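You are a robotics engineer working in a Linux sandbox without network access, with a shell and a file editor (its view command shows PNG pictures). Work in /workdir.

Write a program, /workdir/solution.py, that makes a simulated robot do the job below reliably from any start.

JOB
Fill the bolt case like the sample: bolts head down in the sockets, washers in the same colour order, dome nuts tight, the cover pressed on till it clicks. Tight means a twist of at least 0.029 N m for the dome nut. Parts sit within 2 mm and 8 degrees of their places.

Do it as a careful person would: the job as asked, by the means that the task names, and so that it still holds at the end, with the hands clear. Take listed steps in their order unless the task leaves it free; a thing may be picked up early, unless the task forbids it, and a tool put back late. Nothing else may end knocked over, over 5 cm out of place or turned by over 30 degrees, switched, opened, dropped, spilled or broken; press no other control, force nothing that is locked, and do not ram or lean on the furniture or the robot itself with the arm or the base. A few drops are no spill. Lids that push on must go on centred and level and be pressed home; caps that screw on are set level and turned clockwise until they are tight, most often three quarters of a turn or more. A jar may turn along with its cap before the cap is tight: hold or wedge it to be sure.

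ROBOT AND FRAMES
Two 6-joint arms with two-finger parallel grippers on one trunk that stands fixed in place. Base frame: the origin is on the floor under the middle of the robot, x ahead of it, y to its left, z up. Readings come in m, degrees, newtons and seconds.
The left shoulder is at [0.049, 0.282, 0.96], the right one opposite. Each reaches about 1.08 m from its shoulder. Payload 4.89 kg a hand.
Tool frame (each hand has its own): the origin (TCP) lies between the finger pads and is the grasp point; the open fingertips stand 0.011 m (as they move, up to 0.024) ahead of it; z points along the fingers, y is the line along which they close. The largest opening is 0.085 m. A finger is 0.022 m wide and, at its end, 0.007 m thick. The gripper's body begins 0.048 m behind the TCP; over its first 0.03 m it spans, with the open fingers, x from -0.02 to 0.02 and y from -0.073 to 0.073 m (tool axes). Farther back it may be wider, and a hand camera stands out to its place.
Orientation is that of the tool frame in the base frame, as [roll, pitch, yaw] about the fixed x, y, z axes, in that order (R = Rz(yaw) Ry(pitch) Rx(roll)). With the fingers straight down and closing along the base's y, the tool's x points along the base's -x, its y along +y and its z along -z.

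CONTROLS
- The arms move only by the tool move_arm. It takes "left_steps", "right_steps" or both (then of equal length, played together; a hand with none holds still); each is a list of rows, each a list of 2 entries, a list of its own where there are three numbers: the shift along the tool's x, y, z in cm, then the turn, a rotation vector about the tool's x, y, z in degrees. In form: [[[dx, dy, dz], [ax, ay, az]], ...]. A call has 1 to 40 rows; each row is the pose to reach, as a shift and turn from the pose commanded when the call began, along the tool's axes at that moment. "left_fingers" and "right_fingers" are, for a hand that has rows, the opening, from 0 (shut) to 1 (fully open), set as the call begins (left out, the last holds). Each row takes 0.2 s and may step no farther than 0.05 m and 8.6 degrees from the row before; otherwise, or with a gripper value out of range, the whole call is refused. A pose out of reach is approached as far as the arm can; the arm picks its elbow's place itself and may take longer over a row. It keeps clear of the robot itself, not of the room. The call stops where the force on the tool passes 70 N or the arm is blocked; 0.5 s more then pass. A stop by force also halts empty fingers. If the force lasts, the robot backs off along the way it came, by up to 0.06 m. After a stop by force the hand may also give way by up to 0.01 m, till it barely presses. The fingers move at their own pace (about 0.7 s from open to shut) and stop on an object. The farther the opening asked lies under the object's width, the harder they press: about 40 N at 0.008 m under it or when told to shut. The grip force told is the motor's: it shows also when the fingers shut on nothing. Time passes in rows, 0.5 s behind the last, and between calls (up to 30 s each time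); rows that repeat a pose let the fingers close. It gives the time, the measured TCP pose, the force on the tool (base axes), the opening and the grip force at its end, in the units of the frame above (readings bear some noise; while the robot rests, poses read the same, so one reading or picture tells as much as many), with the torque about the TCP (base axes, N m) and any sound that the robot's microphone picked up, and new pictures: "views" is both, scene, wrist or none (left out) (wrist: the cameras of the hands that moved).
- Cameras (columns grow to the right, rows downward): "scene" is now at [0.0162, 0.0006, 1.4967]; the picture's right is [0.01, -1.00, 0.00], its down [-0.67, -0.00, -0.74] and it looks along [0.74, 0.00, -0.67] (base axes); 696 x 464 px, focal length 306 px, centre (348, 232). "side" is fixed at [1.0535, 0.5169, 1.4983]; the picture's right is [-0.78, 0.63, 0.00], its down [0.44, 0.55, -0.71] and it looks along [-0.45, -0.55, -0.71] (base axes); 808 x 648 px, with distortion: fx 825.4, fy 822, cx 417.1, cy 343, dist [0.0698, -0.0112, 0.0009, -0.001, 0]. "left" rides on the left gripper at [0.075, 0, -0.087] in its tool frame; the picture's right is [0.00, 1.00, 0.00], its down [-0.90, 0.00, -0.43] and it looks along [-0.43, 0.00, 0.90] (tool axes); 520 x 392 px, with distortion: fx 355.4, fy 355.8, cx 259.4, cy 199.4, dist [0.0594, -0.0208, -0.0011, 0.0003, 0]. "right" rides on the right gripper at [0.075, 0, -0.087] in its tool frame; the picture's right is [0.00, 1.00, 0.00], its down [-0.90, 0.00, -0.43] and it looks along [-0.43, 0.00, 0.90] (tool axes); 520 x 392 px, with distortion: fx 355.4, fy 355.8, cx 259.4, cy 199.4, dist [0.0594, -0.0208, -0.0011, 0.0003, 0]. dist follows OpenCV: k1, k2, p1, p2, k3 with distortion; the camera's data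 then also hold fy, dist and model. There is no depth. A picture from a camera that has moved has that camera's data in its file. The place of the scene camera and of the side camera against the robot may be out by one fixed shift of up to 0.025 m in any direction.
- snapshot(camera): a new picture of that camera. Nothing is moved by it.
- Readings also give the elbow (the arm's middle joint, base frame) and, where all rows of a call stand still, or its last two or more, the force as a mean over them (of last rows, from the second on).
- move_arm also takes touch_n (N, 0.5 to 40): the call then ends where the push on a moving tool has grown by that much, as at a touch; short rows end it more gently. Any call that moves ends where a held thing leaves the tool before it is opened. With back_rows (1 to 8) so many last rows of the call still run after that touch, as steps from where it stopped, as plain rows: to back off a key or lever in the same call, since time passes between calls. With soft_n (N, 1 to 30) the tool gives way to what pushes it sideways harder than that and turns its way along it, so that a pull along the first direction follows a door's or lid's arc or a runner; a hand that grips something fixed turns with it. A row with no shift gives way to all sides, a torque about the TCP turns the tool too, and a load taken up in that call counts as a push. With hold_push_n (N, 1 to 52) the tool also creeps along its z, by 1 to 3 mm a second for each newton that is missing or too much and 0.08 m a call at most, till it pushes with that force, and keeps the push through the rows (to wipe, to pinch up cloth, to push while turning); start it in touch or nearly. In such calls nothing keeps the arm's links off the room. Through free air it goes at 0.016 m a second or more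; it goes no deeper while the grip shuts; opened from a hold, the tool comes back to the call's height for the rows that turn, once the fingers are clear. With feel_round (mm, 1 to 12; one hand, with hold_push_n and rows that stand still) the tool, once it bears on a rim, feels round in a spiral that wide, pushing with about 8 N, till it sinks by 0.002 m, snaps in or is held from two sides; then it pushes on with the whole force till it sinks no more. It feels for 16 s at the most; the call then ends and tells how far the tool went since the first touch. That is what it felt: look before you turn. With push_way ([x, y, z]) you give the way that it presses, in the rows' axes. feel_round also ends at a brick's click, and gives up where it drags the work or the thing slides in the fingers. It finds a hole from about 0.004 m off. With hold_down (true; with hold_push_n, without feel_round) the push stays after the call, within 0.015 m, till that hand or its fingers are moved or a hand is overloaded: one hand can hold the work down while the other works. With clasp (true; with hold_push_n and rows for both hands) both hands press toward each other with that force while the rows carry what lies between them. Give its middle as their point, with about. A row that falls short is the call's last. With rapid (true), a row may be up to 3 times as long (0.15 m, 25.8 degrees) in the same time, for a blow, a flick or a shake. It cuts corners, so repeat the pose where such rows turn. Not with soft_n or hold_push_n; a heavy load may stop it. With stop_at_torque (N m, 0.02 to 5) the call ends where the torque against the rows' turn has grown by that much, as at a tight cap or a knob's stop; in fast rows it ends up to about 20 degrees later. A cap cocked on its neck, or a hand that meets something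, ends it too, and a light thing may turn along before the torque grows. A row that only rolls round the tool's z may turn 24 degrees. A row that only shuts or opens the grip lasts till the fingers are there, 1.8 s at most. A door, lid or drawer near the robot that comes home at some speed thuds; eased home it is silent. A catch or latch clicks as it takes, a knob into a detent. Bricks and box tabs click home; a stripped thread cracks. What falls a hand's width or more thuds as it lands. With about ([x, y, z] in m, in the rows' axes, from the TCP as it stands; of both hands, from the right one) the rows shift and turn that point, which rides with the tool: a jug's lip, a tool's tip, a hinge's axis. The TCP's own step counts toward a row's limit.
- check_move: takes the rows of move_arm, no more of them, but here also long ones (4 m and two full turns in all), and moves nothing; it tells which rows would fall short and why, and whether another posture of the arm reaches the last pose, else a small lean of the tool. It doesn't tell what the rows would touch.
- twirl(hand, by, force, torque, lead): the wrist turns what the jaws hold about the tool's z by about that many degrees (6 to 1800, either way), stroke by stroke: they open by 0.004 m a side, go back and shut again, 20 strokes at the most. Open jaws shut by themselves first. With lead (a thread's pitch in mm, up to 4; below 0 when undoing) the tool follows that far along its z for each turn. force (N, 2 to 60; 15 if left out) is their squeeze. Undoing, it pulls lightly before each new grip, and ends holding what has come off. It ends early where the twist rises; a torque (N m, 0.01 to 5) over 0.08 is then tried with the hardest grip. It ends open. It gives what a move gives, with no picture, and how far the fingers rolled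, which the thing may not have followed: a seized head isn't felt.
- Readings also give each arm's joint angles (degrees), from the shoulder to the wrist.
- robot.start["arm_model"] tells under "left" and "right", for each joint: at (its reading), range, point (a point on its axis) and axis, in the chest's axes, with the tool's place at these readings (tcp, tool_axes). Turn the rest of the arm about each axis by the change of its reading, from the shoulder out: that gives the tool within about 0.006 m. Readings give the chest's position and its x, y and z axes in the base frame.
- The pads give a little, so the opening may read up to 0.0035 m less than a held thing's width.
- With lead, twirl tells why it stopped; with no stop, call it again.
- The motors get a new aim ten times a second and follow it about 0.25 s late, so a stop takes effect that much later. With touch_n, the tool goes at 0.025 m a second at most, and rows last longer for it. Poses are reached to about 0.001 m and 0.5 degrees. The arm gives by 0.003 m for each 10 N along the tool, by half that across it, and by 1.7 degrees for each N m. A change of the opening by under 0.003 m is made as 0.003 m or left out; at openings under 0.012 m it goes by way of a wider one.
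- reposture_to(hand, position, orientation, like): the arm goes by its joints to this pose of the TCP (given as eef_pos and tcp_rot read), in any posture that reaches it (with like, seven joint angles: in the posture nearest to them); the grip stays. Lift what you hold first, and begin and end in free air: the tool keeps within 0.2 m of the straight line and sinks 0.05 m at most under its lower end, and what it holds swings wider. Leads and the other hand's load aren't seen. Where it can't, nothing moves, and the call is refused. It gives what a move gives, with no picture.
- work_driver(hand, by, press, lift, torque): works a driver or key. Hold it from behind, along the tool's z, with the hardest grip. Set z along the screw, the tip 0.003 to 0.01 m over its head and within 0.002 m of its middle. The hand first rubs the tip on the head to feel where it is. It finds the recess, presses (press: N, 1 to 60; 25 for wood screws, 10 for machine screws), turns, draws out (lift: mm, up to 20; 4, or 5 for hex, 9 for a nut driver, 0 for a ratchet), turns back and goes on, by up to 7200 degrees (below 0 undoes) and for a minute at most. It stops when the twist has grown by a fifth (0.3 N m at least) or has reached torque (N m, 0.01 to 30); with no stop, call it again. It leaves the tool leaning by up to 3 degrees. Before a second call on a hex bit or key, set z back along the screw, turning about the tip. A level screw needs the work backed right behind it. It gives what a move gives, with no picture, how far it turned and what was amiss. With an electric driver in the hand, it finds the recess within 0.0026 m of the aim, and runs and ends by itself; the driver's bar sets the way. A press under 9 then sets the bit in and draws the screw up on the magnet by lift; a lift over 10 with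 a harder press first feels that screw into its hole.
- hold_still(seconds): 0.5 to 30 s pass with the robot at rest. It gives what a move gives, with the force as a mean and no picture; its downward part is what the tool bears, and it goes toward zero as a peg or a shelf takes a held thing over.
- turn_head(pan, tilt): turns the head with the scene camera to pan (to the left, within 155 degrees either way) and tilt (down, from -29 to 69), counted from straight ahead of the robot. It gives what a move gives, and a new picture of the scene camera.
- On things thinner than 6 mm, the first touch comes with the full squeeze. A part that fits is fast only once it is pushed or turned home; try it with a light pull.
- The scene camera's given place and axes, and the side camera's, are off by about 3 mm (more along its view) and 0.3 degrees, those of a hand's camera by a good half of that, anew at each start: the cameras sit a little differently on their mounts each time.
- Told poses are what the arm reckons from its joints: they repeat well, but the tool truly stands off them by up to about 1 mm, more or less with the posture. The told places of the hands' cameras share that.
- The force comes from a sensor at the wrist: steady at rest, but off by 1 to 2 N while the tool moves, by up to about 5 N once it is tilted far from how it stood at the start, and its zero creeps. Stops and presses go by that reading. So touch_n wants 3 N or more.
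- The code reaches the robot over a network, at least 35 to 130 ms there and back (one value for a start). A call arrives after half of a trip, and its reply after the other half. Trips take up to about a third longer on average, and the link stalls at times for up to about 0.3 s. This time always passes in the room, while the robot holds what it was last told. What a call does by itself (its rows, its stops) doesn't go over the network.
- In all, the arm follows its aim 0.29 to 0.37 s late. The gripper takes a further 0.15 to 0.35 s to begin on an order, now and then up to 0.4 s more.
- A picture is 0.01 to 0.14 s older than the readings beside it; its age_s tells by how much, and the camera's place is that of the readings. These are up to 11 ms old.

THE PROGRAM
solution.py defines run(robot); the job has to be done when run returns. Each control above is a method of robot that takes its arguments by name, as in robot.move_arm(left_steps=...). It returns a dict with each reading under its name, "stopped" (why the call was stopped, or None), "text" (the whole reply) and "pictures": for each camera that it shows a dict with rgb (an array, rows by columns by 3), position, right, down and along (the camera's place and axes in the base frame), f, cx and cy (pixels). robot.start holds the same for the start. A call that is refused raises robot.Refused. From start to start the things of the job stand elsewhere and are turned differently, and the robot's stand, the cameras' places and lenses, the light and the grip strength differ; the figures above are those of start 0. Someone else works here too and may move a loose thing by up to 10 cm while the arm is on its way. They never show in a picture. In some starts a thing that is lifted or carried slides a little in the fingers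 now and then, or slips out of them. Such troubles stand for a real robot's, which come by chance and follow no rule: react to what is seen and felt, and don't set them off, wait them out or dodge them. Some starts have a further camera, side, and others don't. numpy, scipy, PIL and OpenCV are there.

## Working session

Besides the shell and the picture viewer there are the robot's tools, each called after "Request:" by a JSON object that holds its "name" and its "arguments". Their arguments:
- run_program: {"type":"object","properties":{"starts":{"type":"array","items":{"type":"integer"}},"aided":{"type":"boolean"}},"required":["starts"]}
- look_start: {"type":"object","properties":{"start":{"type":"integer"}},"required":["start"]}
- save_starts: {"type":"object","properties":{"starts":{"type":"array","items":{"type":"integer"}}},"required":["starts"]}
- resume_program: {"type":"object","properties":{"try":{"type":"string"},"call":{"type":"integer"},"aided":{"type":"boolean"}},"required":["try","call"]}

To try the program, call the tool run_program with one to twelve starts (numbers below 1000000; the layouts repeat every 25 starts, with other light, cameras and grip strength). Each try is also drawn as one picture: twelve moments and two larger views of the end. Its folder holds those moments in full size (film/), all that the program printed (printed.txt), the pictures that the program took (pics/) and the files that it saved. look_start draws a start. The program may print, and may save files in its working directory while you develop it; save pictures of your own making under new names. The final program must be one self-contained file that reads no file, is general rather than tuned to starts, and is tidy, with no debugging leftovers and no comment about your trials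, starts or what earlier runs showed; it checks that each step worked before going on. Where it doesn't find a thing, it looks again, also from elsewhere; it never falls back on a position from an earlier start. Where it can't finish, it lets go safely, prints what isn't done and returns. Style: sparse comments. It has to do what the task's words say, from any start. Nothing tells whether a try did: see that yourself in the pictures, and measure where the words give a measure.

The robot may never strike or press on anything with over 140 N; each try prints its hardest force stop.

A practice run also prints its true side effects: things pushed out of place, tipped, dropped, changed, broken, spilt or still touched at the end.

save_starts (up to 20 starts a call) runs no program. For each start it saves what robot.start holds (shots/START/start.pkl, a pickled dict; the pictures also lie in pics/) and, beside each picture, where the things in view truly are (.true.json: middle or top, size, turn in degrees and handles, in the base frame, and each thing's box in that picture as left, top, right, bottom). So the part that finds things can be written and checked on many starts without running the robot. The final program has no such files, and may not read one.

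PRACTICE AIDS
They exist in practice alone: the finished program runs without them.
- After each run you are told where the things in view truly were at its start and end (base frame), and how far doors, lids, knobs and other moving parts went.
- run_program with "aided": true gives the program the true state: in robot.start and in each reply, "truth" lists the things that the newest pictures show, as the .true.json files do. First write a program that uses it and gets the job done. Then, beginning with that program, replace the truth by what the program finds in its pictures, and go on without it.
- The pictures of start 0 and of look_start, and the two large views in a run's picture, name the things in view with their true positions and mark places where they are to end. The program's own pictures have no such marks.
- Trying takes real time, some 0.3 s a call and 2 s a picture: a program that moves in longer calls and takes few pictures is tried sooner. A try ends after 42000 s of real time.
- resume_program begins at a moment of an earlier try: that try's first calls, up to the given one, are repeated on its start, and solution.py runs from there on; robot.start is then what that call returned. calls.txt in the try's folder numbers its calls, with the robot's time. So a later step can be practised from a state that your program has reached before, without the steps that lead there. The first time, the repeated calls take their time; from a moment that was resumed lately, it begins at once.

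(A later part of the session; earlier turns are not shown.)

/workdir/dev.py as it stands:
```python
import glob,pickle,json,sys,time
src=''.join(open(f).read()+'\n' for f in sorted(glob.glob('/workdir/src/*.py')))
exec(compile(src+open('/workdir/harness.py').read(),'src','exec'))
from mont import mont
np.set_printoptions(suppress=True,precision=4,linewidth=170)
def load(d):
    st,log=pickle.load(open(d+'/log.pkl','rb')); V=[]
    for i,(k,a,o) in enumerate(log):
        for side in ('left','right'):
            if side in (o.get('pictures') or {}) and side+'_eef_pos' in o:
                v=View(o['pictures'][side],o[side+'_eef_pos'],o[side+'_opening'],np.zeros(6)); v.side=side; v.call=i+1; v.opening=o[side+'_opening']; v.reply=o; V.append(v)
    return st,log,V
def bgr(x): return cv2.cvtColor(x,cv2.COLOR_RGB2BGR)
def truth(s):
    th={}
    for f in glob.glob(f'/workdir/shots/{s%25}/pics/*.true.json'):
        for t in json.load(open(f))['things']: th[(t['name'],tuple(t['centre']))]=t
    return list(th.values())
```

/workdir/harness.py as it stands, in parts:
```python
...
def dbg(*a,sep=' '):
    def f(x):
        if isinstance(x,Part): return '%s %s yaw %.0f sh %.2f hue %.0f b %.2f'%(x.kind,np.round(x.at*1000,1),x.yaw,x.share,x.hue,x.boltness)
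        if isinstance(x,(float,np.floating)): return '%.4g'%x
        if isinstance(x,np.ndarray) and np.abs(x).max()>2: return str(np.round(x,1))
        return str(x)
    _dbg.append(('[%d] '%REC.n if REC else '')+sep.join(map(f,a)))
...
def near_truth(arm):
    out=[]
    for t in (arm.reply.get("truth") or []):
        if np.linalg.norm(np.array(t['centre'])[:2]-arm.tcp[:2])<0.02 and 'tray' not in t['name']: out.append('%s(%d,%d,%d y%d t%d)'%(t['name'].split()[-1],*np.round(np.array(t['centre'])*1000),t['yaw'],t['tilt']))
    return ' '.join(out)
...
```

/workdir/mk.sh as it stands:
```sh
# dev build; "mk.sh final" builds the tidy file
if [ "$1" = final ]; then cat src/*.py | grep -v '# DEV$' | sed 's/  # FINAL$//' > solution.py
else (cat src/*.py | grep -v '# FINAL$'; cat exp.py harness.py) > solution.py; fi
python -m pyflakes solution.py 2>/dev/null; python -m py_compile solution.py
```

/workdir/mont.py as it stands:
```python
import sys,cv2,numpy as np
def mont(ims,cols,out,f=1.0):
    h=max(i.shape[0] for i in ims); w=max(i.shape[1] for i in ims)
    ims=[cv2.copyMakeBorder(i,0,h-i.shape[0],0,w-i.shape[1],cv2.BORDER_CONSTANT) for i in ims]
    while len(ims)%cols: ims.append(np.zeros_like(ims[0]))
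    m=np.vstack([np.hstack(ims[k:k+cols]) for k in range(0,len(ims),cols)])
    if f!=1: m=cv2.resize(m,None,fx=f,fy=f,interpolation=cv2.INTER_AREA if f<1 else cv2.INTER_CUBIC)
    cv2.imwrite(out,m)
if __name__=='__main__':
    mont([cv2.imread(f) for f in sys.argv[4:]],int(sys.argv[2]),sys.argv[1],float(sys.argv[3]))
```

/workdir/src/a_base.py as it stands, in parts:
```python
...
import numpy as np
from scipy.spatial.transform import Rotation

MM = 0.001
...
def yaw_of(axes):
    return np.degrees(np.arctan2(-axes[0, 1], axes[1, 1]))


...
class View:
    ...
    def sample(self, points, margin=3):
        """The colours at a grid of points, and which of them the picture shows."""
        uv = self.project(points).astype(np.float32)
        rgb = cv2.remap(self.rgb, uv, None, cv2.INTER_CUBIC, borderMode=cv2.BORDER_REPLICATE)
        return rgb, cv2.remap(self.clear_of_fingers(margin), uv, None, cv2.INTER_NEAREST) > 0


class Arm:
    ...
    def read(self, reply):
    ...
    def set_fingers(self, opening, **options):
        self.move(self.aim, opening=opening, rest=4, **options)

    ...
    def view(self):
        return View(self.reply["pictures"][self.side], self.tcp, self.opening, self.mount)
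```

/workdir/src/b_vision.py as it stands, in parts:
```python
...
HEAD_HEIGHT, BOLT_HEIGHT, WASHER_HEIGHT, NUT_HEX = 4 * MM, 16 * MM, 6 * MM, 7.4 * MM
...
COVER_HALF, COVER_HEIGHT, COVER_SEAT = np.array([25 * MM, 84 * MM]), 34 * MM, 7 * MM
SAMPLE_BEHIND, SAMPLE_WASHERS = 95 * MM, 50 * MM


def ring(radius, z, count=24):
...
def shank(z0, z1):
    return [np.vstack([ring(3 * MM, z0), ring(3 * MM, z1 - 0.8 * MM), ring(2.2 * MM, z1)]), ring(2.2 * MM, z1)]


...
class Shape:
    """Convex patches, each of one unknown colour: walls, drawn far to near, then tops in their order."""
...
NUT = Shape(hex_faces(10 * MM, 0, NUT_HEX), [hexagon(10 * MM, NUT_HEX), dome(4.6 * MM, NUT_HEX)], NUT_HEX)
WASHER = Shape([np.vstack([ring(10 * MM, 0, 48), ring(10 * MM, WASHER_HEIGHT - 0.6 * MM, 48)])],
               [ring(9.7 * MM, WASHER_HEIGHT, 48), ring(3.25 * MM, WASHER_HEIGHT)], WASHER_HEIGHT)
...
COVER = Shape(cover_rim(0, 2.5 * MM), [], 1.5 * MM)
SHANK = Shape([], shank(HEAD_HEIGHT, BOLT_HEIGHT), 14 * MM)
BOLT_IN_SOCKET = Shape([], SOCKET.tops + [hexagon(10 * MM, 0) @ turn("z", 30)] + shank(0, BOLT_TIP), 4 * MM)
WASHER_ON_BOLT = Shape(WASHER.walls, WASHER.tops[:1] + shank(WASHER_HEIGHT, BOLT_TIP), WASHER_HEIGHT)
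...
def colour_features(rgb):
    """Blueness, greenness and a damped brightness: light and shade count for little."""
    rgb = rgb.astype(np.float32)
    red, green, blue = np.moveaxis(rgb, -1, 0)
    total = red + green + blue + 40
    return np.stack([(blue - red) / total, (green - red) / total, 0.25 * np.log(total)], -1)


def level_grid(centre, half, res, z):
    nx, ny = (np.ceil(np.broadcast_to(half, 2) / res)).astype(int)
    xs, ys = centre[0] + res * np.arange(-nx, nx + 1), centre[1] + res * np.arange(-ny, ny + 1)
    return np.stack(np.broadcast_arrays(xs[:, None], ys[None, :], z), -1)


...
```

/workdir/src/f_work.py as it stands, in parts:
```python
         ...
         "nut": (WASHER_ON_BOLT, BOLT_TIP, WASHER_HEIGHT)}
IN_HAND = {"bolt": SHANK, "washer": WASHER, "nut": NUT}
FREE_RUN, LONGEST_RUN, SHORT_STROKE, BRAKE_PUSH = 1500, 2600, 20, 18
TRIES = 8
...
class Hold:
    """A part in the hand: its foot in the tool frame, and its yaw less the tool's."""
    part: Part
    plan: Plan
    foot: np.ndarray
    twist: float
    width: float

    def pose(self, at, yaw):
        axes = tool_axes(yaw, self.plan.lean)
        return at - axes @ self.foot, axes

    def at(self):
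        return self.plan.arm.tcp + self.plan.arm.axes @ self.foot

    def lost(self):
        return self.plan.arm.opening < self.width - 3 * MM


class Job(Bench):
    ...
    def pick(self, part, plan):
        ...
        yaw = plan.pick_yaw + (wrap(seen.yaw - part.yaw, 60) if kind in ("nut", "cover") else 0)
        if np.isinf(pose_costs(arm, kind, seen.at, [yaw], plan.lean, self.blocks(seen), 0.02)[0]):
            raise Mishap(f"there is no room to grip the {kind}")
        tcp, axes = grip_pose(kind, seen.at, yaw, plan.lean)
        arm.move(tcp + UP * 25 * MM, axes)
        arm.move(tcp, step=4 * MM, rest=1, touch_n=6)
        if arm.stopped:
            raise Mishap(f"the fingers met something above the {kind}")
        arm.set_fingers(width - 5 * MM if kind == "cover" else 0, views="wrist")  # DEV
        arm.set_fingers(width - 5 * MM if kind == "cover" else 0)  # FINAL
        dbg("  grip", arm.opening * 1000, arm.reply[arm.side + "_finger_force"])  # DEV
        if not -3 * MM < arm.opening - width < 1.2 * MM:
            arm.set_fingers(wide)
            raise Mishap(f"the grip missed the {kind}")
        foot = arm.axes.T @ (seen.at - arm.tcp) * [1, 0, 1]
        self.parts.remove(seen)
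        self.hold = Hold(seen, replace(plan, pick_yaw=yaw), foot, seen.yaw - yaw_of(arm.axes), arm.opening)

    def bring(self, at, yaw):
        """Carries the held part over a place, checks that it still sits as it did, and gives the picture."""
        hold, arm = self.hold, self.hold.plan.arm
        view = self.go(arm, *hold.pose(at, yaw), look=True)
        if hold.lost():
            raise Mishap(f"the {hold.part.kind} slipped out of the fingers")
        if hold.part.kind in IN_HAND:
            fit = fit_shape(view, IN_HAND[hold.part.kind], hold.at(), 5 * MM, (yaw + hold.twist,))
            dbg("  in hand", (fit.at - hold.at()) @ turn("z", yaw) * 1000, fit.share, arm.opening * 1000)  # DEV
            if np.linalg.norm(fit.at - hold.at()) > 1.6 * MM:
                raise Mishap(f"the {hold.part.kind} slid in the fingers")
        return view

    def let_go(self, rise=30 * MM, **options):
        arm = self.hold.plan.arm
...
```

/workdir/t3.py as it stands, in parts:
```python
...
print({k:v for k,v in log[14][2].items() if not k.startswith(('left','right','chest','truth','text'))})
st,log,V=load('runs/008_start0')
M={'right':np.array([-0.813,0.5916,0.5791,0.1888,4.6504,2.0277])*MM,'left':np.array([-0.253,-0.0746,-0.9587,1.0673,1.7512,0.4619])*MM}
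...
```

View /workdir/v/a.png

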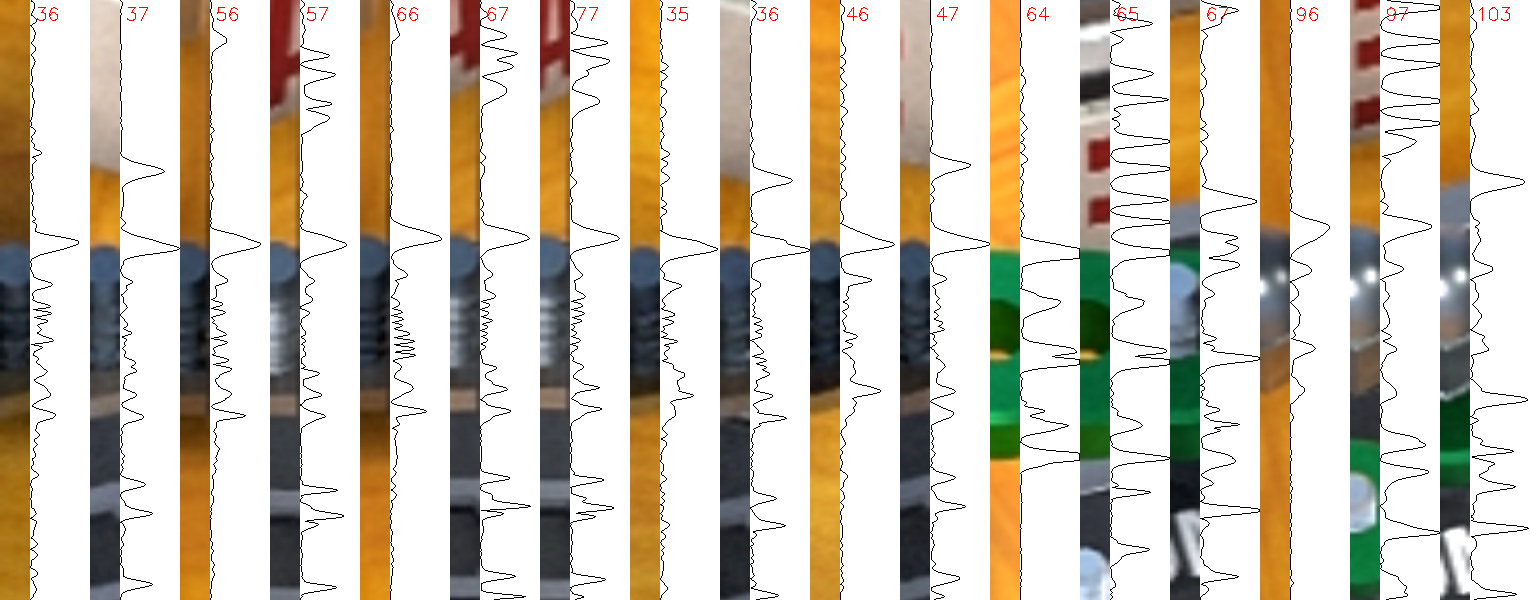

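```bash
cd /workdir && python - <<'E'
import re
p='src/b_vision.py'; s=open(p).read()
s=s.replace('''SHANK = Shape([], shank(HEAD_HEIGHT, BOLT_HEIGHT), 14 * MM)
''','')
s+='''

def edges_in_gap(view, foot):
    """How strong the edges are on a line between the pads, across a held part's foot."""
    strip = level_grid(foot * [1, 0, 0], (22 * MM, 1.2 * MM), GAP_STEP, foot[2])
    features = colour_features(view.sample(view.tcp + strip @ view.tool.T)[0]).mean(1)
    slope = np.gradient(gaussian_filter1d(features, 2, axis=0), axis=0)
    return np.minimum(np.sqrt(np.linalg.norm(slope, axis=1)), 0.15)


def slide(before, after):
    """How far the edges in the gap have shifted."""
    reach = int(6 * MM / GAP_STEP)
    before, after = (edges - gaussian_filter1d(edges, 20) for edges in (before, after))
    match = np.correlate(after, before[reach:-reach])
    dbg("   match", match[reach - 3:reach + 4].max() / match.max(), match.max() / (before[reach:-reach] ** 2).sum())  # DEV
    return 0.0 if match[reach - 3:reach + 4].max() > 0.8 * match.max() else (match.argmax() - reach) * GAP_STEP
'''
s=s.replace("SAMPLE_BEHIND, SAMPLE_WASHERS = 95 * MM, 50 * MM\n","SAMPLE_BEHIND, SAMPLE_WASHERS = 95 * MM, 50 * MM\nGAP_STEP = 0.1 * MM\n")
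open(p,'w').write(s)
p='src/a_base.py'; s=open(p).read()
s=s.replace("from scipy.spatial.transform","from scipy.ndimage import gaussian_filter1d\nfrom scipy.spatial.transform")
open(p,'w').write(s)
E
cat > z3.py <<'E'
from dev import *
import dev
dev.dbg=print
for d,pairs in (('runs/017_start0',[(36,37),(56,57),(66,67),(76,77),(86,87),(96,97),(36,57)]),('runs/008_start0',[(35,36),(35,38),(46,47),(64,65),(64,67),(96,97),(96,103)])):
    st,log,V=load(d); V={v.call:v for v in V}
    for a,b in pairs:
        foot=np.array([-0.003,0,0.025])
        ea,eb=edges_in_gap(V[a],foot),edges_in_gap(V[b],foot)
        print(a,b,slide(ea,eb)*1000,slide(ea,np.roll(eb,20))*1000,slide(ea,np.roll(eb,-10))*1000)
E
python z3.py | paste - - - -
```

```text
Traceback (most recent call last):
  File "/workdir/z3.py", line 1, in <module>
    from dev import *
  File "/workdir/dev.py", line 3, in <module>
    exec(compile(src+open('/workdir/harness.py').read(),'src','exec'))
    ~~~~^^^^^^^^^^^^^^^^^^^^^^^^^^^^^^^^^^^^^^^^^^^^^^^^^^^^^^^^^^^^^^
  File "src", line 975, in <module>
NameError: name 'SHANK' is not defined. Did you mean: 'STACK'?
```

```bash
cd /workdir && python - <<'E'
p='src/f_work.py'; s=open(p).read()
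s=s.replace('''IN_HAND = {"bolt": SHANK, "washer": WASHER, "nut": NUT}
''','')
s=s.replace('''    width: float

    def pose''','''    width: float
    edges: np.ndarray

    def pose''')
s=s.replace('''        arm.set_fingers(width - 5 * MM if kind == "cover" else 0, views="wrist")  # DEV
        arm.set_fingers(width - 5 * MM if kind == "cover" else 0)  # FINAL
''','''        arm.set_fingers(width - 5 * MM if kind == "cover" else 0, views="wrist")
''')
s=s.replace('''        self.hold = Hold(seen, replace(plan, pick_yaw=yaw), foot, seen.yaw - yaw_of(arm.axes), arm.opening)
''','''        self.hold = Hold(seen, replace(plan, pick_yaw=yaw), foot, seen.yaw - yaw_of(arm.axes), arm.opening,
                         edges_in_gap(arm.view(), foot))
''')
a=s.index('        if hold.part.kind in IN_HAND:'); b=s.index('        return view\n\n    def let_go')
s=s[:a]+'''        shift = slide(hold.edges, edges_in_gap(view, hold.foot))
        dbg("  in hand", shift * 1000, arm.opening * 1000, hold.at() * 1000, near_truth(arm))  # DEV
'''+s[b:]
open(p,'w').write(s)
E
python z3.py | paste - - - -; sh mk.sh
```

```text
   match 1.0 0.6717649	   match -0.43088722 0.6717181	   match 0.58750266 0.6717483	36 37 0.0 2.2 -0.8
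   match 1.0 0.78642356	   match -0.28512433 0.786328	   match 0.5107617 0.78642476	56 57 0.0 2.0 -1.0
   match 1.0 0.7116911	   match -0.18797676 0.7118234	   match 0.3519795 0.71170527	66 67 0.0 2.1 -0.9000000000000001
   match 1.0 0.8392007	   match -0.27078468 0.83940303	   match 0.42847034 0.839197	76 77 0.0 2.0 -1.0
   match 1.0 0.80054986	   match -0.13023831 0.8005188	   match 0.44670323 0.8005651	86 87 0.0 2.2 -0.8
   match 1.0 0.7079696	   match -0.18019901 0.70810646	   match 0.3473458 0.7079789	96 97 0.0 2.1 -0.9000000000000001
   match 1.0 0.7012577	   match -0.50390816 0.70128876	   match 0.55922467 0.7012514	36 57 0.0 2.0 -1.0
   match 1.0 0.6366867	   match -0.25511092 0.63651437	   match 0.56604356 0.6366679	35 36 0.0 2.1 -0.9000000000000001
   match 0.8843012 0.35596672	   match -0.1901358 0.34660092	   match 0.3825735 0.35464886	35 38 0.0 -2.7 -5.7
   match 1.0 0.72482854	   match -0.5048903 0.72450197	   match 0.5168282 0.7248069	46 47 0.0 2.0 -1.0
   match 1.0 0.80800146	   match -0.4072347 0.80706155	   match 0.70818555 0.8079206	64 65 0.0 2.1 -0.9000000000000001
   match 1.0 0.44866607	   match -0.34287006 0.4489709	   match 0.60106456 0.44872877	64 67 0.0 2.0 -1.0
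   match 1.0 0.73839813	   match -0.18546842 0.73838264	   match 0.29349977 0.7384032	96 97 0.0 1.9 -1.1
   match 0.80170023 0.63194513	   match -0.78100574 0.6320706	   match 0.4001022 0.63276654	96 103 0.0 -3.0 -6.0
```

Request:
{"name": "run_program", "arguments": {"starts": [0,11], "aided": true}}

```text
start 0: the program ran to its end; ended at 1791 s after 751 calls; force stops 0; side effects: none; picture: runs/018_start0/film.png
truly, at the start (base frame, m): short plate bolt middle [0.772, 0.265, 0.808], turned 87.0 degrees; blue trim washer middle [0.706, 0.177, 0.803], turned 92.0 degrees; short plate bolt middle [0.742, -0.201, 0.808], turned 65.0 degrees; red trim washer middle [0.768, 0.203, 0.803], turned 68.0 degrees; short plate bolt middle [0.817, 0.252, 0.808], turned -137.0 degrees; purple trim washer middle [0.736, 0.255, 0.803], turned -92.0 degrees; short plate bolt middle [0.705, 0.217, 0.808], turned 70.0 degrees; green trim washer middle [0.811, 0.146, 0.803], turned 136.0 degrees; dome nut middle [0.778, -0.147, 0.806], turned -98.0 degrees; dome nut middle [0.867, -0.206, 0.806], turned 45.0 degrees; dome nut middle [0.912, -0.23, 0.806], turned 61.0 degrees; dome nut middle [0.782, -0.201, 0.806], turned 43.0 degrees; clear case cover middle [0.716, 0.051, 0.817], turned -86.0 degrees; bolt case tray middle [0.8, -0.005, 0.81], turned -90.0 degrees; finished sample middle [0.895, -0.005, 0.834], turned -90.0 degrees
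truly, at the end (base frame, m): short plate bolt middle [0.8, 0.014, 0.821], turned 26.0 degrees; blue trim washer middle [0.8, 0.052, 0.82], turned 17.0 degrees; short plate bolt middle [0.8, -0.024, 0.821], turned 34.0 degrees; red trim washer middle [0.8, 0.015, 0.82], turned 6.0 degrees; short plate bolt middle [0.8, -0.062, 0.821], turned 152.0 degrees; purple trim washer middle [0.8, -0.024, 0.82], turned -163.0 degrees; short plate bolt middle [0.8, 0.052, 0.821], turned -33.0 degrees; green trim washer middle [0.8, -0.062, 0.82], turned 79.0 degrees; dome nut middle [0.8, 0.052, 0.829], turned -147.0 degrees; dome nut middle [0.8, -0.024, 0.829], turned -4.0 degrees; dome nut middle [0.8, 0.014, 0.829], turned -29.0 degrees; dome nut middle [0.8, -0.062, 0.829], turned -4.0 degrees; clear case cover middle [0.8, -0.005, 0.824], turned -90.0 degrees
truly, parts that move: parcel scale tare button slides from 0 (shut) to 2 (open) mm: -0 at the start, -0 to -0 on the way, -0 at the end
The case is filled and closed.

start 11: the program ran to its end; ended at 1546 s after 695 calls; force stops 0; side effects: none; picture: runs/018_start11/film.png
truly, at the start (base frame, m): short plate bolt middle [0.887, 0.308, 0.808], turned -84.0 degrees; blue trim washer middle [0.9, 0.197, 0.803], turned -72.0 degrees; short plate bolt middle [0.939, 0.197, 0.808], turned -108.0 degrees; red trim washer middle [0.777, 0.232, 0.803], turned -128.0 degrees; short plate bolt middle [0.873, 0.276, 0.808], turned -9.0 degrees; purple trim washer middle [0.803, 0.16, 0.803], turned 71.0 degrees; short plate bolt middle [0.817, 0.202, 0.808], turned 31.0 degrees; green trim washer middle [0.836, 0.247, 0.803], turned 61.0 degrees; dome nut middle [0.783, -0.172,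 0.806], turned 14.0 degrees; dome nut middle [0.967, -0.112, 0.806], turned -152.0 degrees; dome nut middle [0.861, 0.211, 0.806], turned 173.0 degrees; dome nut middle [0.9, -0.13, 0.806], turned 24.0 degrees; clear case cover middle [0.811, 0.045, 0.817], turned -90.0 degrees
truly, at the end (base frame, m): short plate bolt middle [0.901, 0.064, 0.821], turned -91.0 degrees; blue trim washer middle [0.9, 0.102, 0.82], turned -72.0 degrees; short plate bolt middle [0.9, 0.102, 0.821], turned -90.0 degrees; red trim washer middle [0.9, 0.064, 0.82], turned -138.0 degrees; short plate bolt middle [0.9, -0.012, 0.821], turned 149.0 degrees; purple trim washer middle [0.901, 0.027, 0.82], turned 129.0 degrees; short plate bolt middle [0.9, 0.026, 0.821], turned 28.0 degrees; green trim washer middle [0.9, -0.012, 0.82], turned -127.0 degrees; dome nut middle [0.9, -0.012, 0.829], turned -142.0 degrees; dome nut middle [0.901, 0.064, 0.829], turned -142.0 degrees; dome nut middle [0.807, 0.209, 0.806], turned 170.0 degrees; dome nut middle [0.9, 0.026, 0.829], turned 37.0 degrees; clear case cover middle [0.811, 0.045, 0.817], turned -90.0 degrees
truly, parts that move: parcel scale tare button slides from 0 (shut) to 2 (open) mm: -0 at the start, -0 to -0 on the way, -0 at the end
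Stopped: a nut is out of reach. Not done: nut 4, set the cover on, press the cover home.
```

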